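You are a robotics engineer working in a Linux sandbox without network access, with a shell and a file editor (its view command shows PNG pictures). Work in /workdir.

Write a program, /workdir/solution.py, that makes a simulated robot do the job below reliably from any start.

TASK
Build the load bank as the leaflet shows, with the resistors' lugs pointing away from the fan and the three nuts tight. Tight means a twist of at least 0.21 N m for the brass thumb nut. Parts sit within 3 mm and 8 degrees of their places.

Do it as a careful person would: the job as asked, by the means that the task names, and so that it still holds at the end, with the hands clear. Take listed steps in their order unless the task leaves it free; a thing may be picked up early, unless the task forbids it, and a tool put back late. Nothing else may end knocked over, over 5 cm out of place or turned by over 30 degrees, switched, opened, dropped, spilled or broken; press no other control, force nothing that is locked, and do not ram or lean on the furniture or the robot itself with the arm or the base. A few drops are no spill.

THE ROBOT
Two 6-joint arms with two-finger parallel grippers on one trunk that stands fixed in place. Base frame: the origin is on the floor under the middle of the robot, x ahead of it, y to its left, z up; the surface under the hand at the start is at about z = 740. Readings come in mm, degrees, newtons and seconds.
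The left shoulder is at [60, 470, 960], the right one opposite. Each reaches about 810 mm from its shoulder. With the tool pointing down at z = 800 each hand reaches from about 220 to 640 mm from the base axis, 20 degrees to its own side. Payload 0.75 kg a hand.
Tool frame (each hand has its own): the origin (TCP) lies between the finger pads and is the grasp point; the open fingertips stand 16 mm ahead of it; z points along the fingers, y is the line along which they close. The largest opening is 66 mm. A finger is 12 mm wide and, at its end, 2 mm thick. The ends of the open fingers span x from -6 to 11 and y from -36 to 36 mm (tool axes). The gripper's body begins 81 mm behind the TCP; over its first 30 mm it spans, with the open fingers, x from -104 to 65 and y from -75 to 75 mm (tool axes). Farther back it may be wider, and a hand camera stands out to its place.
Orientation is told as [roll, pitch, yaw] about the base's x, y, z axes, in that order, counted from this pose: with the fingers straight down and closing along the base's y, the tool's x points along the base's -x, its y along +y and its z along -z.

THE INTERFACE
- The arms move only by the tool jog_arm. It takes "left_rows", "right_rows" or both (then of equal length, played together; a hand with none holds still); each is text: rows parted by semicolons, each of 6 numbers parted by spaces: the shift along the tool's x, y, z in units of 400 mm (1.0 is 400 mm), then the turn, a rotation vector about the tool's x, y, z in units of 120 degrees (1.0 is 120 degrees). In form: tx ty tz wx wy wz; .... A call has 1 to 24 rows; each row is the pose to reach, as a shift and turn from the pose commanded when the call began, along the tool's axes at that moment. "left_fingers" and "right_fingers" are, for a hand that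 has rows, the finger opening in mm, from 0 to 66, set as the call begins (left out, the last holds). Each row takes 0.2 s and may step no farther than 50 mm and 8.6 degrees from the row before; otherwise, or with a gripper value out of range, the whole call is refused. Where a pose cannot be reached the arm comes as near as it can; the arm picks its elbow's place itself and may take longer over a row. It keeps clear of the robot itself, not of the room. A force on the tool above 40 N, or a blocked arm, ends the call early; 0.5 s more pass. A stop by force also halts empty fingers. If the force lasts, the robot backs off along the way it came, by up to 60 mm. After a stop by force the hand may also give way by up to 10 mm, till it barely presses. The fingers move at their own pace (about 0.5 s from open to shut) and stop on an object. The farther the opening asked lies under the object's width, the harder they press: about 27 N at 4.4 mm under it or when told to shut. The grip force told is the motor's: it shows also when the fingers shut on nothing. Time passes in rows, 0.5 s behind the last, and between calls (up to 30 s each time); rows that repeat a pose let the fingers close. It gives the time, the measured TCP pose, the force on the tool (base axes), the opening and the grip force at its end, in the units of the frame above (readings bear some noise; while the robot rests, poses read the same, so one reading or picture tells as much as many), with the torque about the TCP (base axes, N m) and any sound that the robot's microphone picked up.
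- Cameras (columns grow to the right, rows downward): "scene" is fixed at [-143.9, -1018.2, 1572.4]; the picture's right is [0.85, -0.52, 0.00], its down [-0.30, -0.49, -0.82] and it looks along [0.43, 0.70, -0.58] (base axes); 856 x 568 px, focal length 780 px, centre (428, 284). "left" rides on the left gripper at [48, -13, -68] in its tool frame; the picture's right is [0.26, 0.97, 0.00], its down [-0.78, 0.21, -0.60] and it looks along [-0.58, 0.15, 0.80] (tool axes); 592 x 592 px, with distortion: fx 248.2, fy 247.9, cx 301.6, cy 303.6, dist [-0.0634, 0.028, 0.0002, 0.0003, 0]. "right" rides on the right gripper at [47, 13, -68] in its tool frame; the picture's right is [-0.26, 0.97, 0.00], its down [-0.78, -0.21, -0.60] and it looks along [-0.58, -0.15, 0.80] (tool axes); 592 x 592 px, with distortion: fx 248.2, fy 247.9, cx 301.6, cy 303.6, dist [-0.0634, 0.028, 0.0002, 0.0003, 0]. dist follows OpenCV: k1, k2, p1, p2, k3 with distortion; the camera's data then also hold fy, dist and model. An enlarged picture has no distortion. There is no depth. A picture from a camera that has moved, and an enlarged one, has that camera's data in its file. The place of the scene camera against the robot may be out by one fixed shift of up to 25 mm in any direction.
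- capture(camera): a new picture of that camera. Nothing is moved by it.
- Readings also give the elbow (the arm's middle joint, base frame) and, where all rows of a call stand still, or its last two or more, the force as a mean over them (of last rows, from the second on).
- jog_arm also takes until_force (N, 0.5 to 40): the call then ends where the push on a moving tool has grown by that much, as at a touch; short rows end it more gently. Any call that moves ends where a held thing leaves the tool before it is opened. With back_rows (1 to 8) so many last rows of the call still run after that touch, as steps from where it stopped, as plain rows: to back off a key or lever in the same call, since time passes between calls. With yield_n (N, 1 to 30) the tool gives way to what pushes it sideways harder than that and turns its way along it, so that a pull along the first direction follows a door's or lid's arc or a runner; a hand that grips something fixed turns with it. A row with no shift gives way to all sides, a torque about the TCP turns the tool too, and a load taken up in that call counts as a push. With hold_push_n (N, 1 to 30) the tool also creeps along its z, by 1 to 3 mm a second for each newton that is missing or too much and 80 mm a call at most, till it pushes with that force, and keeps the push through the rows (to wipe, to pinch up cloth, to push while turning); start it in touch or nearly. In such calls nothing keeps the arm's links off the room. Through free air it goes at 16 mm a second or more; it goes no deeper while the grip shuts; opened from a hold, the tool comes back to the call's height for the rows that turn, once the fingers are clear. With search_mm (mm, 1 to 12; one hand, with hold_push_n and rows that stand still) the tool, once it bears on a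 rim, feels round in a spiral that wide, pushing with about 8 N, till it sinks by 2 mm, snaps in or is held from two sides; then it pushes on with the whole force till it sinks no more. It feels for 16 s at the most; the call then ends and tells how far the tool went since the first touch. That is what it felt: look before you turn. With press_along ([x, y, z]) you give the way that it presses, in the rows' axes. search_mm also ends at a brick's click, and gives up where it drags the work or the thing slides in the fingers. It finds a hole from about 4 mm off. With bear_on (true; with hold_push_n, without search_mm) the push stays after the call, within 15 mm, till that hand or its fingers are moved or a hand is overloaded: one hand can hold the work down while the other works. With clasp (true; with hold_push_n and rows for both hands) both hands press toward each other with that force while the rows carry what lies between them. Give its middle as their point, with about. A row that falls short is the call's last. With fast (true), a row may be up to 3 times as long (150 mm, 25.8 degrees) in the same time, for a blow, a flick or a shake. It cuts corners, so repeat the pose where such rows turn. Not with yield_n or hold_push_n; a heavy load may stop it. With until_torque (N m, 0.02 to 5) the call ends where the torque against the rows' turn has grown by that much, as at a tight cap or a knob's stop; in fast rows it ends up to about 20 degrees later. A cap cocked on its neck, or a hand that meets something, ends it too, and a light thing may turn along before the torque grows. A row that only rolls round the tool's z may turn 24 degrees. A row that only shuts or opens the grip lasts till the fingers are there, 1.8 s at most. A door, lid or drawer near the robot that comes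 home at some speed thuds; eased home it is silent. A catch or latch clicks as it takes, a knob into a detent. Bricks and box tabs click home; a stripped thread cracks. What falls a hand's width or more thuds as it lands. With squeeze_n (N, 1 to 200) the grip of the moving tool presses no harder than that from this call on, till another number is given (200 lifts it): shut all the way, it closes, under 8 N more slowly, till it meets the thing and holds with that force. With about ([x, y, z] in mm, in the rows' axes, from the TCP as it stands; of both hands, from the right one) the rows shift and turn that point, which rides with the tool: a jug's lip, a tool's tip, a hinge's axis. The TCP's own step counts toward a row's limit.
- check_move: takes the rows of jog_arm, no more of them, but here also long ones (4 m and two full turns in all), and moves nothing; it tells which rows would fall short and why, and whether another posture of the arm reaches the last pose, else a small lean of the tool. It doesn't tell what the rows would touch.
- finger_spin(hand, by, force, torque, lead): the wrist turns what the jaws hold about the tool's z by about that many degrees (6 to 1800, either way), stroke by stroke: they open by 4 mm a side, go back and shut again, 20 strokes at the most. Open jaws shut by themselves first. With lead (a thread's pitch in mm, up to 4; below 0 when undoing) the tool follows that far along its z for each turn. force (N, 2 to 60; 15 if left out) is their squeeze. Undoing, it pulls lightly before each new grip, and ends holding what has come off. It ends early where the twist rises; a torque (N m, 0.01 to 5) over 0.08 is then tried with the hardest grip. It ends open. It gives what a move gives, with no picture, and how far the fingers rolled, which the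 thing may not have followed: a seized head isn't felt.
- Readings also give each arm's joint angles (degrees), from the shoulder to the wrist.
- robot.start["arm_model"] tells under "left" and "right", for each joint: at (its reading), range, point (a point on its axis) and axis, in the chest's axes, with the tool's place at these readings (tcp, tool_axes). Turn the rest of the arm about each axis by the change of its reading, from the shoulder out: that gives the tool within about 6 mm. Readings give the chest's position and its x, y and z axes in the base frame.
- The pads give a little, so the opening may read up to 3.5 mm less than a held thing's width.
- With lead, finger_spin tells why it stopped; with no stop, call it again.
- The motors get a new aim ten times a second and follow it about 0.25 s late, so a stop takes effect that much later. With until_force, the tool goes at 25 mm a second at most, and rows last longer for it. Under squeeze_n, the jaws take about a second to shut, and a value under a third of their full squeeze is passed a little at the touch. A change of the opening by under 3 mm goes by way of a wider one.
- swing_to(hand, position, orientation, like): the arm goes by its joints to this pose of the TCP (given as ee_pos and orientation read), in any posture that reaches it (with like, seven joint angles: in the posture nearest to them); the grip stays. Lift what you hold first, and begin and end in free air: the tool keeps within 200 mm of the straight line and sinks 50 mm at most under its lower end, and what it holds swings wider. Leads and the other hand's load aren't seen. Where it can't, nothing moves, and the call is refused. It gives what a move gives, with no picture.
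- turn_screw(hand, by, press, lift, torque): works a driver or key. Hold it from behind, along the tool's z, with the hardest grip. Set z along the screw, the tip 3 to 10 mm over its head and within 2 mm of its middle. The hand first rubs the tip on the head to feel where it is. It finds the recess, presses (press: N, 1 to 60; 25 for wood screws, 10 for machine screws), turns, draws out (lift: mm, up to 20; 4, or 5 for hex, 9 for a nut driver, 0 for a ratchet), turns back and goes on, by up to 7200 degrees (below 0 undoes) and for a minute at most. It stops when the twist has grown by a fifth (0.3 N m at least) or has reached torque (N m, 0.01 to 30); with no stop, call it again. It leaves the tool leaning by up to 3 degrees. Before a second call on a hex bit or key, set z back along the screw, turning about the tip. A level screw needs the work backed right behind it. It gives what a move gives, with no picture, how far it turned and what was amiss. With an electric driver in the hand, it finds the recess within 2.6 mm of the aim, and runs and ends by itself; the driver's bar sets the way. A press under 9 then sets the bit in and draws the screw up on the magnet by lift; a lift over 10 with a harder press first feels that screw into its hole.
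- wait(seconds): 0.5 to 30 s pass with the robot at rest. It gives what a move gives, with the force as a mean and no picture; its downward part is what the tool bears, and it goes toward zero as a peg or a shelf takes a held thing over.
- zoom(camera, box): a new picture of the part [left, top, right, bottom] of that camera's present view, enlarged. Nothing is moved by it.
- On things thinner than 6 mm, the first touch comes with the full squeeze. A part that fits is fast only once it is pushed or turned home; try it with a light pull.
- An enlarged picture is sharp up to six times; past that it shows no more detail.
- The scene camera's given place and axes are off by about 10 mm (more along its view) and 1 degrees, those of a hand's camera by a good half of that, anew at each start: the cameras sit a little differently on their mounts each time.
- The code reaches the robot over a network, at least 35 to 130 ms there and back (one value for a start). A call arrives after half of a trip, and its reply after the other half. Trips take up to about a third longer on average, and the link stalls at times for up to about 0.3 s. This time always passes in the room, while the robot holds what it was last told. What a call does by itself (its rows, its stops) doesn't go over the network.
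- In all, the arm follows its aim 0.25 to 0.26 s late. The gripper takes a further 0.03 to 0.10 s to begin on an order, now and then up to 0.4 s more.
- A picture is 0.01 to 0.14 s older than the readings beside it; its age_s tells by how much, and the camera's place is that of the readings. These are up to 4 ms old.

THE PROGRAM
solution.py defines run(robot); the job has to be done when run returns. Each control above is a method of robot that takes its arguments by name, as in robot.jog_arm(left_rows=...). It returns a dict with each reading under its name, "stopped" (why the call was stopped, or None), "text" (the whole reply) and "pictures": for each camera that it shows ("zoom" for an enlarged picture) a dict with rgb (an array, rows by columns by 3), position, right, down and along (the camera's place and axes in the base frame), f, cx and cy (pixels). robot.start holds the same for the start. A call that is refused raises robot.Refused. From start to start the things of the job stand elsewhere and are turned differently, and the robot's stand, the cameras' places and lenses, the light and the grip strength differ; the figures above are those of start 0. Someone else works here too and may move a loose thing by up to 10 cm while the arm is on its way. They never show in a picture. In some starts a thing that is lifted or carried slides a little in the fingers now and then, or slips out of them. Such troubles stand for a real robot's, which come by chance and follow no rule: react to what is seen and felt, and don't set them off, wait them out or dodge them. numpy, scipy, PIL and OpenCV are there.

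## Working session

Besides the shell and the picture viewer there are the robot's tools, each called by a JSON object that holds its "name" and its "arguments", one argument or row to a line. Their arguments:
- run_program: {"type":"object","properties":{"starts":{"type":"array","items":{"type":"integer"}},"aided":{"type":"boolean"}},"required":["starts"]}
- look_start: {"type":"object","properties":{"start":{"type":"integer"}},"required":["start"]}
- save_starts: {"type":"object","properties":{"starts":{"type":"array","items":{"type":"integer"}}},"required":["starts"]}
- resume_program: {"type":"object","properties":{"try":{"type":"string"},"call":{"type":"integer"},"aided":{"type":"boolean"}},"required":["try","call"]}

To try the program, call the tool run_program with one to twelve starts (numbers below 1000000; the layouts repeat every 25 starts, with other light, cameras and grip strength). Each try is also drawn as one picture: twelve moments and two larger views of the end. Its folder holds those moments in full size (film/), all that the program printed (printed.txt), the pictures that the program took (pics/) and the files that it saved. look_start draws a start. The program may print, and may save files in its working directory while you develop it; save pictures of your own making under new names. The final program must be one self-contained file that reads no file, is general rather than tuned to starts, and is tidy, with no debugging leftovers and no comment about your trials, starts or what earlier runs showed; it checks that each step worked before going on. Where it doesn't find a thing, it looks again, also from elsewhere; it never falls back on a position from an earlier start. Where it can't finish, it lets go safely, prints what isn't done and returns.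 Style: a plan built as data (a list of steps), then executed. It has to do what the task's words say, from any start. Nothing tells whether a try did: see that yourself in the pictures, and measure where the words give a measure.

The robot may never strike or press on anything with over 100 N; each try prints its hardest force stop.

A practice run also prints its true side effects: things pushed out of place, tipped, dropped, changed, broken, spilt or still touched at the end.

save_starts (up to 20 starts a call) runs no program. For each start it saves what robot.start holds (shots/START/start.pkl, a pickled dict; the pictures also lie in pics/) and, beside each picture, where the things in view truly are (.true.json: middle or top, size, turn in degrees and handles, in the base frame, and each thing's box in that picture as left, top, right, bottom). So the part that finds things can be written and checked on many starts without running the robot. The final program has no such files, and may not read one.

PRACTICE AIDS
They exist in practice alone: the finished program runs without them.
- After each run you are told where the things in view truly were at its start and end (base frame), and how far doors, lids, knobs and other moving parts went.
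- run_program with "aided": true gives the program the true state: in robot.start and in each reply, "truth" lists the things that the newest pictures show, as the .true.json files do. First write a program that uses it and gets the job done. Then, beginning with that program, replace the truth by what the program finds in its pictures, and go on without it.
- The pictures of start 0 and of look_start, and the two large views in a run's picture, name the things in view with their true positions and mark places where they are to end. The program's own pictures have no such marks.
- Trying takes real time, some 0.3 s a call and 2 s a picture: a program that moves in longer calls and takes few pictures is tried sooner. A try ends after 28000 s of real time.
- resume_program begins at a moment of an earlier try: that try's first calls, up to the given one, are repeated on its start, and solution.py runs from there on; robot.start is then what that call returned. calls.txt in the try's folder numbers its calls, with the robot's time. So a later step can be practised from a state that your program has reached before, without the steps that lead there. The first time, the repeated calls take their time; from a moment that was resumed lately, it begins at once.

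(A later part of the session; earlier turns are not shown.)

```bash
cd /workdir && wc -l src/*.py && cat build.sh
```

```text
   223 src/10_geom.py
   183 src/20_kit.py
   188 src/30_vision.py
   291 src/35_survey.py
   422 src/40_arm.py
   197 src/50_plan.py
    57 src/60_steps.py
   139 src/70_cell.py
   148 src/75_watch.py
   205 src/80_hands.py
   122 src/85_nuts.py
   180 src/90_job.py
  2355 total
#!/bin/bash
# build.sh [extra files]: src/*.py + extras -> solution.py
cd /workdir; cat src/*.py "$@" > solution.py && python3 -c "import ast;ast.parse(open('solution.py').read())" && wc -l solution.py
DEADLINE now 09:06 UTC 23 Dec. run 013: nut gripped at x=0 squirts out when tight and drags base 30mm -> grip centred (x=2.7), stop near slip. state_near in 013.
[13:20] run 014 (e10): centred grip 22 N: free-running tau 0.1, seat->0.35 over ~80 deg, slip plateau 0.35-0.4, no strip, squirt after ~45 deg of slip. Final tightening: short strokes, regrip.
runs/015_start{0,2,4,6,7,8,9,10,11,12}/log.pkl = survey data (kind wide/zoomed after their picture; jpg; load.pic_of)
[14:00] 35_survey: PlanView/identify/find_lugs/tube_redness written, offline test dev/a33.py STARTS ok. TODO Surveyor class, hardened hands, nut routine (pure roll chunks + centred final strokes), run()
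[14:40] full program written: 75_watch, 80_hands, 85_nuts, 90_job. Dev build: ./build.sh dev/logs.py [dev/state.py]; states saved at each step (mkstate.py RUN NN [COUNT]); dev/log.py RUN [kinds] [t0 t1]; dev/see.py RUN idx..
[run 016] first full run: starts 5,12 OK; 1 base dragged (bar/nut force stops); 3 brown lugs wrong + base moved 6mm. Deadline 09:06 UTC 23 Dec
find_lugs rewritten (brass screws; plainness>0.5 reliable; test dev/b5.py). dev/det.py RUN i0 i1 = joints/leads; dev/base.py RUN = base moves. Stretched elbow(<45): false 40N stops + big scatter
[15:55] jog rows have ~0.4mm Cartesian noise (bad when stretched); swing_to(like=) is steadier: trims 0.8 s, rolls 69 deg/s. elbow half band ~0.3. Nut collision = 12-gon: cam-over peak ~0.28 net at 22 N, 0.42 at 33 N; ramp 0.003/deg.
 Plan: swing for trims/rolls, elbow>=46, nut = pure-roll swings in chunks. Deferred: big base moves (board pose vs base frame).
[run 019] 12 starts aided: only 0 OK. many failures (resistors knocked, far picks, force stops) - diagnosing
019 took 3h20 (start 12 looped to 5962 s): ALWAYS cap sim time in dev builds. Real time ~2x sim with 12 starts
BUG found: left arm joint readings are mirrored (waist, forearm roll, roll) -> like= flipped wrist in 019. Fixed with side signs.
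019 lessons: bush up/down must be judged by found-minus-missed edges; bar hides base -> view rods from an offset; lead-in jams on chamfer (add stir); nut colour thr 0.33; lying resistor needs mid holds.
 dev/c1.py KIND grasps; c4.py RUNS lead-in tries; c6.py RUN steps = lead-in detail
```

```bash
cd /workdir && cat src/80_hands.py
```

```text
# ======================================================================================
# Taking parts and putting them in.
# ======================================================================================

class Handler(Watcher):
    """The moves of one carry."""

    def check_hold(self, arm, also=np.zeros((0, 3))):
        """Measures how the held thing lies in the fingers, in a picture that also holds some
        points. Gives the picture, or None if the thing cannot be made out."""
        thing, tool = arm.held, arm.pose
        pose, pinch = tool @ arm.in_hand, apply(tool, GRIP)
        picture = arm.aimed(arm.close_up(np.r_[apply(pose, thing.shape.corners), also], 9), thing)
        M = both(tool).T @ carried(pinch - place(pose))
        prior = M.T @ information(3, 0.4, 3, 1.5, 8, 3) @ M
        fit = Fit(pose)
        for reach, angles in (8, (0, -4, 4, -9, 9, -16, 16)), (15, range(-48, 49, 6)):
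            if fit.quality < 0.55:
                guesses = about(pinch, turn(tool[:3, 1], np.array(angles, float))) @ pose
                other = find_shape(picture, thing.shape, guesses, reach, prior, tool[:3, [0, 2]].T, tries=5)
                fit = max(fit, other, key=lambda f: f.quality)
        self.note("hold", arm, name=thing.kind.name, quality=fit.quality, fit=fit.pose, guess=pose)
        if fit.quality < 0.4:
            return None
        thing.pose = self.with_lugs(thing, picture, fit.pose) if thing.shape is RESISTOR else fit.pose
        arm.in_hand = inv(tool) @ thing.pose
        return picture

    def take(self, leg):
        """Picks the thing up. Tells whether it is in the hand."""
        arm, thing = leg.arm, leg.thing
        planned = thing.pose @ leg.grasp
        clear = max(45, thing.corners[:, 2].max() + 12 - apply(planned, GRIP)[2], thing.rise)
        self.travel(arm, self.raised(arm, planned, self.lowest(arm, planned) + clear), leg.opening)
        arm.register(arm.picture())
        fit = self.sight(arm, thing)
        if fit.quality < 0.45:
            self.failures.append(planned)
            self.things.remove(thing)
            self.seek(thing.kind, thing.middle)
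            return False
        thing.pose = fit.pose
        goal = thing.pose @ leg.grasp
        change = difference(goal, planned)
        if norm(change[:2]) > 9 or norm(change[3:]) > 12:
            return False
        self.failures.append(planned)
        above = max(22, min(clear, thing.corners[:, 2].max() + 8 - apply(goal, GRIP)[2]))
        arm.line(up(above, goal))
        arm.settle(up(above, goal), (1.3, 1.3, 4, 2, 2, 2), tries=4)
        arm.line(up(1, goal), 6)
        arm.settle(goal, (1, 1, 0.8, 1.5, 1.5, 1.5), tries=5)
        self.note("at grasp", arm, goal=goal)
        in_hand = inv(arm.pose) @ thing.pose
        arm.fingers(0, rows=3)
        self.note("shut", arm, force=arm.read("gripper_force"))
        if not leg.width - 5 < arm.width < leg.width + 3:
            arm.fingers(leg.opening)
            arm.line(up(above, goal))
            return False
        self.failures.pop()
        arm.in_hand = shift(0, -apply(in_hand, apply(leg.grasp, GRIP))[1], 0) @ in_hand
        arm.held, arm.held_width, rise = thing, arm.width, thing.rise
        arm.line(up(rise, goal), 10 if rise <= 45 else 6)
        picture = self.check_hold(arm)
        if picture and thing.shape is RESISTOR:
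            self.note_tint(arm, thing, picture)
        return True

    def descend(self, arm, tool, step=6.0):
        """Lowers the tool to a pose. Gives by how much it stays above it."""
        arm.line(tool, step)
        self.note("descend", arm, goal=tool)
        return place(arm.pose)[2] - place(tool)[2]

    def release(self, arm, rise):
        tool, width = arm.pose, arm.held_width
        arm.held.pose, arm.held = tool @ arm.in_hand, None
        arm.fingers(width + 10.5, rows=3)
        self.note("released", arm)
        arm.line(up(rise, tool))

    def set_down(self, arm, station):
        """Leaves the held thing at a station on the board."""
        thing = arm.held
        self.travel(arm, arm.joints(up(30, station.pose @ inv(arm.in_hand))))
        arm.register(arm.picture())
        self.check_hold(arm)
        goal = station.pose @ inv(arm.in_hand)
        goal = up(max(0, 0.5 - self.lowest(arm, goal, holding=False)), goal)
        arm.line(up(8, goal))
        arm.settle(up(8, goal), (3, 3, 3, 1, 1, 3), tries=3)
        for depth in (-1.5, -5, -9):
            if self.descend(arm, up(depth, goal), 3) > 1.5:
                break
        self.release(arm, station.rise)
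        thing.pose = levelled(thing.kind, up(-thing.corners[:, 2].min(), thing.pose))

    def put_away(self, leg, origin):
        """Sets down what the hand holds in an open place, or else where it came from."""
        station = Planner(self.arms, self.things, leg.thing).drop_off(leg)
        self.set_down(leg.arm, station or Station(origin))

    def can_bring(self, arm, poses):
        """Whether the held thing, as it now lies in the fingers, can be brought to the poses."""
        tools, space = np.array(poses) @ inv(arm.in_hand), Space(self.things, [arm.held])
        qs = arm.joints(tools)
        return (np.all((qs > JOINT_LOW - 3) & (qs < JOINT_HIGH + 3))
                and min(space.room(arm, T, arm.width, q) for T, q in zip(tools, qs)) > 0.5)

    def lead_in(self, arm, step, entry, rest):
        """Brings the held part over its rod or pocket and a short way in. Tells whether it is."""
        guide = np.array([np.r_[place(entry)[:2], step.entry - 30]])
        depth = min(8.0, place(entry)[2] - place(rest)[2] + 1.5)
        for dx, dy in (0, 0), (0, 0), (0.9, 0), (-0.9, 0), (0, 0.9), (0, -0.9):
            self.travel(arm, arm.joints(up(16, entry) @ inv(arm.in_hand)))
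            arm.register(arm.picture(), BASE)
            picture = self.check_hold(arm, guide)
            if picture is None or not self.can_bring(arm, [up(5, entry), rest]):
                return False
            arm.register(picture, BASE)
            goal = shift(dx, dy, 5) @ entry @ inv(arm.in_hand)
            arm.line(up(3, goal), 5)
            left = arm.settle(goal, (0.45, 0.45, 2.5, 1.2, 1.2, 1.2), apply(arm.in_hand, step.mouth), tries=14)
            self.note("lined up", arm, left=left, goal=goal)
            before = arm.in_hand
            self.check_hold(arm, guide)
            if left > 3.5 or norm(apply(arm.in_hand, step.mouth) - apply(before, step.mouth)) > 1.2:
                continue
            arm.plunge(apply(arm.pose @ arm.in_hand, step.mouth)[2] - step.entry + depth)
            if step.tighten:
                self.catch_thread(arm, step)
            self.check_hold(arm, guide)
            beside, above, turned = step.miss(arm.held.pose)
            self.note("led in", arm, beside=beside, depth=step.entry - step.floor - above, turned=turned)
            if beside < 4 and step.floor + above < step.entry - 0.55 * depth:
                return True
            arm.line(up(18, arm.pose), 6)
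        return False

    def catch_thread(self, arm, step):
        """Turns a nut a little while it bears on its rod."""
        for angles in np.linspace(-6, -48, 8), np.linspace(6, 48, 8):
            path = arm.joints(up(-1.5, about(place(step.seat), turn(Z, angles)) @ arm.pose))
            space = Space(self.things, [arm.held])
            if np.isfinite(strain(path)).all() and space.room(
                    arm, arm.deviation.true(links(arm.name, path[-1])[-1]), arm.width, path[-1]) > 3:
                return arm.follow(path)

    def lower(self, arm, step, rest):
        """Takes a part that its rod or pocket leads down to where it is to be let go."""
        for _ in range(3):
            goal = rest @ inv(arm.in_hand)
            left = place(arm.pose)[2] - place(goal)[2]
            heights = [*np.linspace(left, 11, int(left / 40) + 2)[1:]] * bool(left > 20) + [-1.5]
            for height in heights:
                if self.descend(arm, up(height, goal), 6 if height > 0 else 3) > 7:
                    break
                if height == 11:
                    arm.settle(up(height, goal), (0.9, 0.9, 3, 1.2, 1.2, 1.5), apply(arm.in_hand, step.mouth), 4)
            self.check_hold(arm)
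            if place(arm.held.pose)[2] < place(rest)[2] + 2.5:
                return
            goal = up(place(arm.held.pose)[2] - place(rest)[2] + 2.5, rest) @ inv(arm.in_hand)
            arm.settle(goal, (0.5, 0.5, 1.5, 1, 1, 1.2), apply(arm.in_hand, step.mouth), tries=6)

    def put_in(self, leg, step):
        """Builds the held part in and lets it go. Tells whether it came so far."""
        arm, rest = leg.arm, leg.station.pose
        seat = up(step.seat[2, 3] - rest[2, 3], rest)
        if not self.lead_in(arm, step, up(step.entry - step.floor, seat), rest):
            self.failures.append(rest @ leg.grasp)
            return False
        if not step.tighten:
            self.lower(arm, step, rest)
        self.release(arm, leg.station.rise)
        leg.thing.pose = rest if step.tighten else seat
        return True

    def inspect(self, step, thing, arm=None):
        """Looks for a part at its seat, from where an arm is and then from elsewhere. Marks it
        as built in if it is; else notes where it is, or takes it out of the map."""
        expected, seen, thing.lugs = thing.pose, None, False
        for yaw in (None, 0, 45, -45)[arm is None:]:
            if yaw is not None:
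                arm = self.look_at(thing.middle, 215, yaw)
                if arm is None:
                    continue
            arm.register(arm.picture(), BASE)
            fit = self.sight(arm, thing, 9)
            self.note("inspect", arm, quality=fit.quality, count=fit.count, miss=step.miss(fit.pose))
            if fit.quality > thing.kind.plain - 0.1 and fit.count > 25 and (thing.lugs or thing.shape is not RESISTOR):
                if step.is_met_by(fit.pose):
                    thing.pose, thing.step = expected, step
                    return True
                if seen is not None:
                    break
                seen = fit.pose
        if seen is None:
            self.things.remove(thing)
        else:
            thing.pose = seen
        return False
```

```bash
cd /workdir && cat src/40_arm.py
```

```text
# ======================================================================================
# The arms. Their joints are soft and stick, and their readings are some millimetres and
# degrees off; both are learnt as the work goes on.
# ======================================================================================

SHOULDER = {"left": np.array([60.0, 470, 960]), "right": np.array([60.0, -470, 960])}
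UPPER_ARM, FOREARM, HAND = np.array([60.0, 0, 300]), 300.0, 199.7
JOINT_LOW = np.array([-170, -98, 22, -130, 9, -170])
JOINT_HIGH = np.array([170, 68, 160, 130, 122, 170])
EASY = np.array([10, 8, 12, 10, 16, 25])
STRETCHED = 46.0  # with the elbow straighter than this the arm is unsteady, and its friction reads as a bump


def links(name, q):
    """The frames of the six joints and of the tool, in the robot's base frame."""
    q = np.moveaxis(np.asarray(q, float), -1, 0)
    steps = [shift(SHOULDER[name]) @ turn(Z, q[0]), turn(Y, q[1]),
             shift(UPPER_ARM) @ turn(Y, q[2] - 90), shift(FOREARM * X) @ turn(X, q[3]),
             turn(Y, q[4]), turn(X, q[5]), shift(HAND * X) @ turn(Y, 90)]
    return list(itertools.accumulate(steps, np.matmul))


def jacobian(name, q):
    """The tool's twist for one degree of each joint."""
    *frames, tool = links(name, q)
    axes = np.stack([F[..., :3, k] for F, k in zip(frames, (2, 1, 1, 0, 1, 0))], -1)
    levers = np.stack([place(tool) - place(F) for F in frames], -1)
    return np.concatenate([np.radians(np.cross(axes, levers, axis=-2)), axes], -2)


def joint_angles(name, T):
    """Inverse kinematics, with the elbow up. Past its reach the arm is told as straight."""
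    wrist = place(T) - HAND * T[..., :3, 2] - SHOULDER[name]
    span, upper = norm(wrist, axis=-1), norm(UPPER_ARM)
    crank = np.degrees(np.arctan2(UPPER_ARM[0], UPPER_ARM[2]))
    raised = np.clip((upper ** 2 + span ** 2 - FOREARM ** 2) / (2 * upper * span), -1, 1)
    bent = np.clip((span ** 2 - upper ** 2 - FOREARM ** 2) / (2 * upper * FOREARM), -1, 1)
    waist = heading(wrist)
    shoulder = angle_between(wrist, Z) - np.degrees(np.arccos(raised)) - crank
    elbow = np.degrees(np.arccos(bent)) + crank
    w, p = np.radians(waist), np.radians(shoulder + elbow - 90)
    across = np.stack([-np.sin(w), np.cos(w), 0 * w], -1)
    along = np.stack([np.cos(w) * np.cos(p), np.sin(w) * np.cos(p), -np.sin(p)], -1)
    x, y, z = (T[..., :3, k] for k in range(3))
    wrist = [np.arctan2(dot(across, z), dot(np.cross(across, along), z)),
             np.arccos(np.clip(dot(along, z), -1, 1)), np.arctan2(dot(along, y), -dot(along, x))]
    return np.stack([waist, shoulder, elbow, *np.degrees(wrist)], -1)


def strain(q):
    """How awkward a posture is: nought well inside the joints' ranges, infinite outside."""
    room = np.minimum(q - JOINT_LOW, JOINT_HIGH - q)
    return np.where(room.min(-1) < 0, np.inf, (np.maximum(1 - room / EASY, 0) ** 2).sum(-1)
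                    + np.square(q[..., 3] / 110) + 0.45 * np.square(np.maximum(STRETCHED + 14 - q[..., 2], 0) / 14))


def camera_pose(data):
    u, _, v = np.linalg.svd(np.c_[data["right"], data["down"], data["along"]])
    T = shift(data["position"])
    T[:3, :3] = u @ v
    return T


class Deviation:
    """Kalman filter for the true tool pose in the kit frame, against the pose that is read.
    Its state: a twist of the kit's frame, six joint offsets, four sags, a twist of the tool,
    and a rest that drifts as the arm moves."""

    PRIOR = np.r_[[30, 30, 4, 0.2, 0.2, 4], [1.5, 2, 2, 2, 2, 2.5], [0.7] * 4,
                  [0.7, 0.7, 0.7, 0.3, 0.3, 0.3], [0.8, 0.8, 0.8, 0.2, 0.2, 0.2]]

    def __init__(self, name, frame):
        self.name, self.frame, self.q = name, frame, np.zeros(6)
        self.state, self.covariance = np.zeros(len(self.PRIOR)), np.diag(self.PRIOR ** 2)

    def basis(self, q):
        """The tool's twist (robot axes) for a unit of each state."""
        J, tool = jacobian(self.name, q), links(self.name, q)[-1]
        sags = J[..., 1:5] * J[..., 2:3, 1:5] / (8, 5, 3, 3)
        return np.concatenate([carried(place(tool) - place(self.frame)), J, sags, both(tool),
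                               np.broadcast_to(np.eye(6), J.shape)], -1)

    def true(self, reading):
        twist = self.basis(joint_angles(self.name, reading)) @ self.state
        return inv(self.frame) @ nudge(reading, twist)

    def joints(self, T):
        """The joint readings at which the tool truly is at T."""
        goal = self.frame @ T
        q = joint_angles(self.name, goal)
        for _ in range(3):
            q = joint_angles(self.name, nudge(goal, -self.basis(q) @ self.state))
        return q

    def drift(self, q):
        kept = np.exp(-norm((q - self.q) * (1, 1, 1, 0.5, 0.5, 0.2)) / 40)
        scale = np.r_[np.ones(len(self.state) - 6), np.full(6, kept)]
        self.state, self.q = self.state * scale, q
        self.covariance = (self.covariance * np.outer(scale, scale)
                           + np.diag((1 - scale ** 2) * self.PRIOR ** 2))

    def effect(self):
        """How the kit seems to shift in the hand's camera for a unit of each state."""
        lever = place(self.frame) - place(links(self.name, self.q)[-1])
        return -both(self.frame).T @ carried(lever) @ self.basis(self.q)

    def update(self, fit):
        H = self.effect()
        self.covariance = inv(inv(self.covariance) + H.T @ fit.info @ H)
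        pull = fit.info @ difference(fit.pose, np.eye(4)) + fit.pull
        self.state = self.state + self.covariance @ H.T @ pull
        self.frame, self.state[:6] = nudge(self.frame, -self.state[:6]), 0


class Stopped(Exception):
    """A move was cut short, as by a bump."""


class Slipped(Stopped):
    """What the hand held has left it."""


class Arm:
    """One arm with its hand and camera. Poses given to it and by it are true tool poses in the
    kit frame; `command` and `reading` alone are in the robot's own terms."""

    STILL = np.array([0.02, 0.03, 0.03, 0.06, 0.06, 0.1])
    SCATTER = np.array([0.09, 0.12, 0.25, 0.12, 0.15, 0.15])

    def __init__(self, cell, name):
        self.cell, self.name = cell, name
        self.side = 1 if name == "left" else -1
        self.camera_y = -14 * self.side
        self.deviation = Deviation(name, np.eye(4))
        self.command = None
        self.mount = inv(self.reading) @ camera_pose(cell.last["pictures"][name])
        self.lens = Picture(cell.last["pictures"][name], self.mount)
        self.way = np.zeros(6)
        self.held = self.in_hand = self.held_width = self.board = None

    # ---- readings

    def read(self, key):
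        return self.cell.last[f"{self.name}_{key}"]

    @property
    def reading(self):
        T = shift(self.read("ee_pos"))
        T[:3, :3] = Rotation.from_euler("xyz", self.read("orientation"), degrees=True).as_matrix()
        return T @ DOWN

    @property
    def q(self):
        return joint_angles(self.name, self.reading)

    @property
    def width(self):
        return self.read("width")

    @property
    def pose(self):
        return self.deviation.true(self.reading)

    @property
    def twist(self):
        """The torque against a clockwise roll, with the roll joint's friction in it."""
        return -np.dot(self.read("wrist_torque"), self.reading[:3, 2])

    def joints(self, T):
        return self.deviation.joints(T)

    # ---- motion

    def friction(self, q):
        """Middle and half width of the band by which each joint's command leads its reading."""
        lever = np.abs(jacobian(self.name, q)[2])
        return (np.array([0, -0.163 * lever[1], -0.07 * lever[2], 0, -0.03 * lever[4], 0]),
                np.array([0.15, 0.46 + 0.083 * lever[1], 0.36, 0.23, 0.27, 0.2]))

    def jog(self, commands, fingers=None):
        """Plays command poses, one a row."""
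        rows = []
        for T in commands:
            before = rows[-1] if rows else self.commanded()
            step = difference(T, before)
            n = int(max(norm(step[:3]) / 48, norm(step[3:]) / 8.3)) + 1
            rows += list(between(before, T, np.arange(1, n + 1) / n))
        options = {} if fingers is None else {f"{self.name}_fingers": float(np.clip(fingers, 0, OPEN))}
        size = -(-len(rows) // -(-len(rows) // 24))
        for i in range(0, len(rows), size):
            part = inv(self.command) @ np.array(rows[i:i + size])
            numbers = np.c_[place(part) / 400, rotvec(part) / 120]
            text = "; ".join(" ".join(f"{x:.6f}" for x in row) for row in numbers)
            self.arrive(rows[i:i + size][-1], self.cell.call("jog_arm", **{f"{self.name}_rows": text}, **options))

    def ask_swing(self, q):
        """Asks for a move straight by the joints. Gives the reply, or None if it is refused."""
        T = links(self.name, q)[-1]
        angles = Rotation.from_matrix((T @ DOWN)[:3, :3]).as_euler("xyz", degrees=True)
        mirror = -self.side  # the left arm reads its turning joints the other way round
        like = self.read("joint angles") + np.insert((q - self.q) * (mirror, 1, 1, mirror, 1, mirror), 2, 0)
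        try:
            return self.cell.call("swing_to", hand=self.name, position=place(T).tolist(),
                                  orientation=angles.tolist(), like=like.tolist())
        except self.cell.robot.Refused:
            return None

    def swing(self, q):
        """Gives the joints new commands. That is steadier than rows, which shake a little."""
        reply = self.ask_swing(q)
        if reply is None:
            self.jog([links(self.name, q)[-1]])
        else:
            self.arrive(links(self.name, q)[-1], reply)

    def arrive(self, command, reply):
        """Takes note of how a move ended."""
        self.deviation.drift(self.q)
        self.command = command
        if reply["stopped"]:
            for arm in self.cell.arms:
                arm.command = None
        if self.held is not None and self.width < self.held_width - 9:
            raise Slipped(f"the {self.held.kind.name} slipped out of the fingers")
        if reply["stopped"]:
            raise Stopped(reply["stopped"])

    def commanded(self):
        """The pose that the arm was last told. A stop changes it, so then it is told anew."""
        if self.command is None:
            q = self.q + self.friction(self.q)[0]
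            reply = self.ask_swing(q)
            self.command = self.reading if reply is None or reply["stopped"] else links(self.name, q)[-1]
            self.way = np.zeros(6)
        return self.command

    def roll(self, angle):
        """Turns the hand clockwise by its last joint alone."""
        self.swing(joint_angles(self.name, self.commanded()) + angle * np.eye(6)[5])

    def follow(self, path, fingers=None):
        """Takes the joints along a path, leading each by its friction."""
        self.commanded()
        commands, before = [], self.q
        for q in path:
            self.way = np.clip(self.way + (q - before) / self.STILL / 2, -1, 1)
            middle, half = self.friction(q)
            commands.append(links(self.name, q + middle + half * self.way)[-1])
            before = q
        self.jog(commands, fingers)
        self.cell.note("follow", self, goal=path[-1], way=self.way.copy())

    def lengths(self, path):
        """How long each stretch of a joint path is, with turns counted like millimetres."""
        steps = np.diff(path, axis=0)
        twists = np.einsum("nij,nj->ni", jacobian(self.name, path[:-1] + steps / 2), steps)
        return np.max([norm(twists[:, :3], axis=1), 4.2 * norm(twists[:, 3:], axis=1),
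                       6 * np.abs(steps[:, :3]).max(1)], 0) + 1e-6

    def spaced(self, corners, step, ease=False):
        """Points along a joint path, about a step (mm) apart."""
        gone = np.r_[0, np.cumsum(self.lengths(corners))]
        n = int(gone[-1] / step) + 1
        marks = gone[-1] * (eased(n) if ease else np.linspace(0, 1, n + 1))
        return np.stack([np.interp(marks, gone, joint) for joint in corners.T], 1)

    def sweep(self, q):
        """Goes to the joint angles on the straight way between them."""
        self.follow(self.spaced(np.array([self.q, q]), 32, ease=True))

    def line(self, T, step=10.0):
        """Takes the tool straight to T, by up to step (mm) a row."""
        twist = difference(T, self.pose)
        n = int(max(norm(twist[:3]), 3 * norm(twist[3:])) / step) + 1
        self.follow(self.joints(between(self.pose, T, eased(n))))

    def settle(self, T, slack, point=GRIP, tries=6):
        """Trims the tool onto T until a point that it carries is within the slack (a twist, in
        kit axes). Each trim is left to the joints that are likely to do it best."""
        extra = np.zeros(6)
        for attempt in range(tries + 1):
            q, pose = self.q, self.pose
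            scale = carried(pose[:3, :3] @ point) / np.array(slack)[:, None]
            error = scale @ difference(T, pose)
            if np.abs(error).max() < 1 or attempt == tries:
                break
            J = scale @ both(self.deviation.frame).T @ jacobian(self.name, q)
            options = []
            for used in itertools.product((0, 1), repeat=6):
                A = J * used
                step = np.linalg.solve(A.T @ A + 1e-3 * np.eye(6), A.T @ error)
                options.append((norm(error - A @ step) ** 2 + norm(A * self.SCATTER) ** 2 + 9 * (sum(used) == 0),
                                tuple(step)))
            step = np.array(min(options)[1])
            self.trim(step, extra)
            stuck = (self.q - q) * np.sign(step) < 0.3 * np.abs(step)
            extra = np.where(stuck, extra + 0.07, 0)
        return np.abs(error).max()

    def trim(self, step=np.zeros(6), extra=0.0):
        """Moves some joints by a little, while the others rest in the middle of their band."""
        q = self.q
        middle, half = self.friction(q)
        self.way = np.sign(step)
        self.swing(q + middle + self.way * (half + extra) + step)
        self.cell.note("trim", self, before=q, step=step, extra=extra)

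    def plunge(self, depth):
        """A short way down by the one or two joints that do it most nearly straight."""
        J = both(self.deviation.frame).T @ jacobian(self.name, self.q)
        weights = np.array([1, 1, 1, 0.5, 0.5, 0.5])
        options = []
        for used in ([1], [1, 4], [1, 2], [1, 2, 4]):
            step = np.zeros(6)
            step[used] = np.linalg.lstsq(J[:, used] * weights[:, None], -depth * np.eye(6)[2], rcond=None)[0]
            miss = (J @ step * weights)[[0, 1, 3, 4]]
            options.append((norm(miss) ** 2 + norm((J * self.SCATTER)[:2, used]) ** 2, tuple(step)))
        before = self.pose
        self.trim(np.array(min(options)[1]))
        self.cell.note("plunge", self, moved=difference(self.pose, before))

    def stir(self, radius):
        """Circles the fingertips by the waist and wrist, while the other joints keep pressing."""
        q, used = joint_angles(self.name, self.commanded()), [0, 3, 4]
        J = jacobian(self.name, q)[:2, used] / self.SCATTER[used]
        angles = np.radians(np.arange(0, 360, 45))
        steps = np.zeros((len(angles), 6))
        steps[:, used] = radius * np.c_[np.cos(angles), np.sin(angles)] @ np.linalg.pinv(J).T / self.SCATTER[used]
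        reach = np.abs(steps).max(0) + 1e-9
        steps *= 1 + self.friction(q)[1] / reach * (reach > 0.08)
        self.jog(list(links(self.name, np.r_[q + steps, [q]])[-1]))
        self.cell.note("stir", self, steps=steps)

    def fingers(self, width, rows=2):
        self.jog([self.commanded()] * rows, fingers=width)

    # ---- pictures

    def picture(self, box=None):
        if box is None:
            data = self.cell.call("capture", camera=self.name)["pictures"][self.name]
        else:
            data = self.cell.call("zoom", camera=self.name, box=[int(b) for b in box])["pictures"]["zoom"]
        self.cell.note("picture", self, data=data)
        return self.aimed(Picture(data, self.mount))

    def close_up(self, points, margin):
        """An enlarged picture that holds the points and a margin (mm), or None if it cannot."""
        self.lens.pose = self.pose @ self.mount
        u = self.lens.project(points)
        rim = margin * self.lens.scale(points.mean(0))
        low, high = np.maximum(u.min(0) - rim, 0), np.minimum(u.max(0) + rim, self.lens.size - 1)
        if (high - low).min() < 12:
            return None
        half = np.clip((high - low).max() / 2, 45, self.lens.size.min() / 2 - 1)
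        middle = np.clip((low + high) / 2, half, self.lens.size - 1 - half)
        return self.picture(np.r_[middle - half, middle + half])

    def aimed(self, picture, subject=None):
        """Gives the newest picture its camera's pose, and what may hide its subject."""
        pose = self.pose
        if self.held is not None:
            self.held.pose = pose @ self.in_hand
        picture.pose = pose @ self.mount
        picture.blockers = [(fingers(self.width), pose, 1.5)] + [
            (thing.shape, thing.pose, 1.5 if thing.step or thing is self.held else 4)
            for thing in self.cell.things if thing is not subject]
        if subject is not None:
            picture.blockers.append((RODS_ALONE, UPRIGHT, 0.7))
        return picture

    def register(self, picture, shape=KIT, rough=False):
        """Learns from the kit in the picture where the tool truly is. Tells whether it could.
        Given the base alone, it allows for that having slid a little on the board."""
        self.deviation.drift(self.q)
        if shape is BASE:
            self.deviation.covariance[[0, 1, 5], [0, 1, 5]] += np.square([1.2, 1.2, 0.3])
        self.aimed(picture)
        H = self.deviation.effect()
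        prior = inv(H @ self.deviation.covariance @ H.T)
        home = np.eye(4)
        trials = [(home, ROUGH[-1:]), (home, ROUGH[-4:])]
        if rough:
            trials += [(shift(x, y, 0) @ turn(Z, yaw), ROUGH) for yaw in (0, -4, 4)
                       for y in (0, -25, 25, -50, 50) for x in (0, -25, 25)]
        fit = Fit(home)
        for start, reaches in trials:
            if fit.quality < 0.82:
                other = fit_shape([(picture, shape)], start, home, prior, reaches + FINE)
                fit = max(fit, other, key=lambda f: f.quality)
        self.cell.note("register", self, quality=fit.quality, count=fit.count, fit=fit.pose)
        if fit.quality < 0.62 or fit.count < (24 if fit.quality < 0.85 else 14):
            return False
        self.deviation.update(fit)
        self.aimed(picture)
        return True

    def calibrate_camera(self):
        """Finds where the camera sits against the fingers, from their outlines."""
        views = []
        for width in (18, 42, OPEN):
            self.fingers(width)
            picture = self.picture((130, 160, 470, 500))
            picture.pose, picture.blockers = self.mount, []
            views.append((picture, fingers(self.width)))
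        best = Fit(np.eye(4))
        for picture, shape in views[::-1]:
            ahead = [shift(self.mount[:3, 2] * d) for d in np.arange(-12, 12.1, 1.5)]
            for _, T in scan(picture, shape, ahead, 15, 0.7, self.mount[:3, :2].T)[:2]:
                fit = fit_shape(views, T, np.eye(4), information(6, 6, 6, 0.7, 0.7, 0.7))
                best = max(best, fit, key=lambda f: f.quality)
        if best.quality > 0.5:
            self.mount = inv(best.pose) @ self.mount
        return best.quality


def eased(n):
    """Fractions of a way that begins and ends gently, in about n steps."""
    steps = np.minimum(np.minimum(np.arange(1, n + 3), np.arange(n + 2, 0, -1)), 2.5) if n > 1 else np.ones(1)
    return np.cumsum(steps) / steps.sum()
```

```bash
cd /workdir && cat src/70_cell.py src/75_watch.py
```

```text
# ======================================================================================
# Getting about.
# ======================================================================================

def aim(arm, point, lean=0.0, yaw=0.0):
    """A tool pose at a point of the robot's frame, leaning away from the arm's shoulder."""
    away = heading(np.asarray(point) - SHOULDER[arm.name])
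    return shift(point) @ turn(Z, away) @ turn(Y, -lean) @ turn(Z, yaw) @ DOWN


class Cell:
    """The robot, its two arms and what is known about the things on the bench."""

    def __init__(self, robot):
        self.robot, self.last, self.things = robot, dict(robot.start), []
        self.arms = [Arm(self, name) for name in ("right", "left")]
        self.active, self.failures, self.looks = None, [], 0

    def call(self, control, **arguments):
        reply = getattr(self.robot, control)(**arguments)
        self.last.update(reply)
        return reply

    def note(self, kind, arm, **details):
        pass

    @staticmethod
    def rest_posture(arm):
        return joint_angles(arm.name, aim(arm, (270, 440 * arm.side, 1070)))

    def wake(self):
        """Calibrates each hand's camera and finds the kit with it."""
        for arm in self.arms:
            arm.swing(self.rest_posture(arm))
        for arm in self.arms:
            s = arm.side
            for point, lean, yaw in (((330, 250 * s, 990), -10, 40 * s), ((380, 330 * s, 1000), -15, 0)):
                arm.sweep(joint_angles(arm.name, aim(arm, point, lean, yaw)))
                if arm.calibrate_camera() > 0.7:
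                    break
            for point, lean, yaw in (((400, 130 * s, 1060), -8, -20 * s), ((400, 60 * s, 1040), 0, 30 * s),
                                     ((430, 260 * s, 1080), 0, -50 * s)):
                arm.sweep(joint_angles(arm.name, aim(arm, point, lean, yaw)))
                arm.deviation = Deviation(arm.name, np.eye(4))
                picture = arm.picture()
                frame = find_kit(picture)
                if frame is not None:
                    arm.deviation = Deviation(arm.name, frame)
                    if arm.register(picture, rough=True):
                        arm.register(picture)
                        arm.board = board_colour(picture, plan_grid(BOARD_X, BOARD_Y, 0, 5))
                        break
            else:
                raise Stuck(f"the {arm.name} hand cannot find the kit")
            self.active = arm
            self.park(arm)

    def lowest(self, arm, T, holding=True):
        """Height of the lowest point of the hand and of what it holds."""
        points = hand_shape(round(arm.width), arm.camera_y).corners
        if holding and arm.held is not None:
            points = np.r_[points, apply(arm.in_hand, arm.held.shape.corners)]
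        return apply(T, points)[:, 2].min()

    def raised(self, arm, T, level):
        """Joints at which the hand is over T and clears a level; drawn in if the reach needs it."""
        bend = min(STRETCHED, arm.joints(T)[2] - 0.5)
        T = up(max(0, level - self.lowest(arm, T)), T)
        inward = unit((apply(inv(arm.deviation.frame), SHOULDER[arm.name]) - place(T)) * (1, 1, 0))
        qs = arm.joints(shift(np.outer(np.arange(0, 200, 2), inward)) @ T)
        return qs[np.argmax(qs[:, 2] > max(bend, JOINT_LOW[2]))]

    def route(self, arm, q, level):
        """Joint waypoints: up to the level, across, and down to q."""
        ends = arm.pose, arm.deviation.true(links(arm.name, q)[-1])
        ramps = []
        for T, end in zip(ends, (arm.q, q)):
            low = self.lowest(arm, T)
            heights = np.linspace(low, level, int((level - low) / 25) + 2)[1:] if level > low + 3 else []
            ramps.append([end] + [self.raised(arm, T, z) for z in heights])
        return np.array(ramps[0] + ramps[1][::-1])

    def route_room(self, arm, path, width):
        """The least clearance on a path, leaving out what its ends have to put up with."""
        space, rooms = Space(self.things, [arm.held]), []
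        for q, T in zip(path, arm.deviation.true(links(arm.name, path)[-1])):
            room = space.room(arm, T, width, q)
            if arm.held is not None:
                room = min(room, space.around(arm.held.shape, T @ arm.in_hand))
            rooms.append(room)
        gone = np.r_[0, np.cumsum(arm.lengths(path))]
        ends = np.minimum(rooms[0] + 0.1 * gone, rooms[-1] + 0.1 * (gone[-1] - gone))
        return np.min(np.where(np.array(rooms) < ends - 1, rooms, 30))

    def travel(self, arm, q, width=None):
        """Brings an arm to the joint angles, high enough to pass over everything."""
        if self.active not in (None, arm):
            self.park(self.active)
        self.active = arm
        far = arm.lengths(np.array([arm.q, q]))[0] > 90
        best = -np.inf, None
        for level in (0, 60)[2 * far:] + (112, 165, 205, 250):
            corners = self.route(arm, q, level)
            room = self.route_room(arm, arm.spaced(corners, 16), max(width or 0, arm.width))
            best = max(best, (room, corners), key=lambda option: option[0])
            if room > 14:
                break
        self.note("travel", arm, room=best[0], level=level)
        speed = 26 if arm.held is not None else 36
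        arm.follow(arm.spaced(best[1], speed, ease=True), fingers=width)

    def look_at(self, point, distance=350, yaw=0, arms=None):
        """Brings a camera over a point, with the hand turned by about yaw. Gives its arm."""
        yaws, leans, extras = np.mgrid[-90:91:15, -25:46:5, 0:121:40].reshape(3, -1)
        R = turn(Z, yaw + yaws) @ turn(Y, -leans) @ DOWN
        slant = angle_between(R[:, :3, :3] @ CLEAR_VIEW, -Z)
        options = []
        for arm in arms or self.arms:
            tools = shift(point) @ R @ shift(-place(arm.mount) - np.outer(distance + extras, CLEAR_VIEW))
            qs = arm.joints(tools)
            costs = (strain(qs) + np.square(slant / 30) + np.square(yaws / 50) + extras / 80
                     + 0.3 * (arm is not self.active))
            options += [(cost, arm, T, q) for cost, T, q in zip(costs, tools, qs) if np.isfinite(cost)]
        space = Space(self.things)
        for _, arm, T, q in sorted(options, key=lambda option: option[0]):
            if self.lowest(arm, T) > 110 and space.room(arm, T, OPEN, q) > 18:
                self.travel(arm, q, OPEN)
                return arm
        return None

    def park(self, arm):
        self.travel(arm, self.rest_posture(arm))
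        self.active = None


class Stuck(Exception):
    """The job cannot go on."""


# ======================================================================================
# Keeping track of the parts.
# ======================================================================================

# Places to look at and turns of the hand: first those that cover the board, then others.
OVERVIEW = [((-75, y, 0), 0) for y in (340, 170, 0, -170, -340)]
FURTHER = ([((50, y, 0), 0) for y in (-260, -90, 90, 260)] + [((-110, 470, 0), 0), ((-110, -470, 0), 0)]
           + [((x, y, 0), yaw) for yaw in (50, -50) for x in (-130, 30) for y in (-400, -200, 0, 200, 400)])


class Watcher(Cell):
    """Finds the parts, and notices when they are no longer where they were."""

    @property
    def loose(self):
        return [thing for thing in self.things if thing.step is None]

    def lacking(self, kind=None):
        """Whether fewer parts (of a kind) are known than the kit has."""
        return any(sum(thing.kind is k for thing in self.things) < k.count
                   for k in ([kind] if kind else KINDS.values()))

    def sight(self, arm, thing, reach=14, coloured=False):
        """Fits a resting thing in a close picture; if asked, only where its colour is right."""
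        picture = arm.close_up(thing.corners, reach)
        if picture is None:
            return Fit(thing.pose)
        arm.aimed(picture, thing)
        ray = unit(thing.middle - picture.eye)
        guesses = [shift(d * ray) @ thing.pose for d in (0, -3, 3, -7, 7)]
        slack = 2 if abs(thing.pose[2, 2]) > 0.99 else 6
        prior = information(8, 8, 4, slack, slack, 8)
        fit = find_shape(picture, TUBE if thing.shape is RESISTOR else thing.shape, guesses, reach, prior)
        if thing.shape is RESISTOR and fit.quality > 0.4:
            fit.pose = self.with_lugs(thing, picture, fit.pose)
        elif fit.quality > 0.4 and thing.step is None:
            fit = right_way_up(picture, thing.kind, fit, 6)
        self.note("sight", arm, name=thing.kind.name, quality=fit.quality, fit=fit.pose, guess=thing.pose)
        return fit if not coloured or looks_like(thing.kind, picture, fit.pose, arm.board) else Fit(thing.pose)

    @staticmethod
    def with_lugs(thing, picture, T):
        """A tube's pose with its lugs where the picture, or else an earlier one, has them."""
        turned, plainness = find_lugs(picture, T)
        if plainness > 0.5 or not thing.lugs:
            thing.lugs = plainness > 0.5
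            return turned
        return T

    def note_tint(self, arm, thing, picture):
        red, squareness = tube_redness(picture, thing.pose)
        thing.tints.append((red - (arm.board[0] - arm.board[1]), squareness))

    def notice(self, arm, centre, radius):
        """Brings the map up to date within a radius. Gives the spots that it cannot explain."""
        self.looks += 1
        picture = arm.picture()
        arm.register(picture)
        board = board_colour(picture, plan_grid(BOARD_X, BOARD_Y, 0, 4))
        arm.board = arm.board if board is None else board
        picture.blockers = picture.blockers[:1]
        view = PlanView(picture, arm.board)
        for thing in self.loose:
            presence = view.presence(thing)
            small = thing.kind.name in ("bush", "nut")
            if presence is not None and thing.rise <= 45 and (
                    presence < 0.55 or small and not looks_like(thing.kind, picture, thing.pose, arm.board)):
                self.look_again(arm, thing)
        for thing in self.things:
            view.cover(thing)
        puzzles = []
        while (spot := view.next_spot(centre, radius)) is not None and len(puzzles) < 10:
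            close = arm.close_up(np.array([spot, spot + (picture.eye - spot) * 0.1]), 72)
            thing = close and identify(view, arm.aimed(close, Thing(None, None)), spot)
            self.note("spot", arm, spot=spot, name=thing and thing.kind.name, fit=thing and thing.pose)
            if thing is None:
                puzzles.append(spot)
                continue
            if thing.shape is RESISTOR:
                thing.pose = self.with_lugs(thing, close, thing.pose)
            if self.enter(thing):
                view.cover(thing)
        for thing in self.loose:
            if thing.shape is RESISTOR:
                self.note_tint(arm, thing, arm.aimed(picture, thing))
                if not thing.lugs and norm((thing.middle - centre)[:2]) < radius and picture.shows(thing.middle[None])[0]:
                    fit = self.sight(arm, thing)
                    thing.pose = fit.pose if thing.lugs else thing.pose
        return [spot for spot in puzzles if view.seen[view.index(spot)]]

    def look_again(self, arm, thing):
        """Keeps a doubtful thing in the map only if a close picture shows it."""
        fit = self.sight(arm, thing, coloured=True)
        if fit.quality > thing.kind.plain - 0.05:
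            thing.pose = levelled(thing.kind, grounded(thing.shape, fit.pose, place(arm.pose @ arm.mount)))
        else:
            self.things.remove(thing)

    def enter(self, thing):
        """Puts a thing into the map, in place of loose ones that would lie inside it."""
        inside = [other for other in self.things if gap(thing.shape, thing.pose, other.shape, other.pose) < -4]
        if any(other.step or other.shape.radius > 1.5 * thing.shape.radius for other in inside):
            return False
        self.things = [other for other in self.things if other not in inside] + [thing]
        return True

    def search(self, views, enough, distance=350):
        """Looks at one place after another, and closely at what puzzles it, until enough()."""
        puzzles = []
        for point, yaw in views:
            if enough():
                return
            arm = self.look_at(np.array(point, float), distance, yaw)
            puzzles += self.notice(arm, np.array(point), 330) if arm else []
        visited = []
        for spot in puzzles:
            taken = [thing.middle for thing in self.things] + visited
            if not enough() and len(visited) < 5 and all(norm((spot - p)[:2]) > 35 for p in taken):
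                visited.append(spot)
                arm = self.look_at(spot, 280)
                if arm:
                    self.notice(arm, spot, 140)

    def survey(self):
        self.search(OVERVIEW, lambda: not self.lacking() and self.looks >= len(OVERVIEW))
        self.search(FURTHER[:6], lambda: not self.lacking())

    def seek(self, kind, near=None):
        """Looks for the missing parts of a kind: where one was last, then all over."""
        def enough():
            return not self.lacking(kind)

        if near is not None:
            self.search([(np.r_[near[:2], 0] + off, yaw) for off, yaw in (
                ((0, 0, 0), 0), ((-70, 90, 0), 25), ((-70, -90, 0), -25))], enough, 320)
        self.search(OVERVIEW, enough)
        self.search(FURTHER[:6], enough)
        self.search(FURTHER[6:], enough, 290)

    def study_resistors(self):
        """Looks from other sides at each resistor whose colour or lugs have not shown yet."""
        for off in (0, 190), (0, -190), (-150, 0), (70, 0), (60, 110), (60, -110):
            for thing in self.loose:
                known = thing.lugs and max(squareness for _, squareness in thing.tints) > 0.34
                if thing.shape is RESISTOR and thing in self.things and not known:
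                    self.search([(np.r_[thing.middle[:2] + off, 0], 0)], lambda: False)
```

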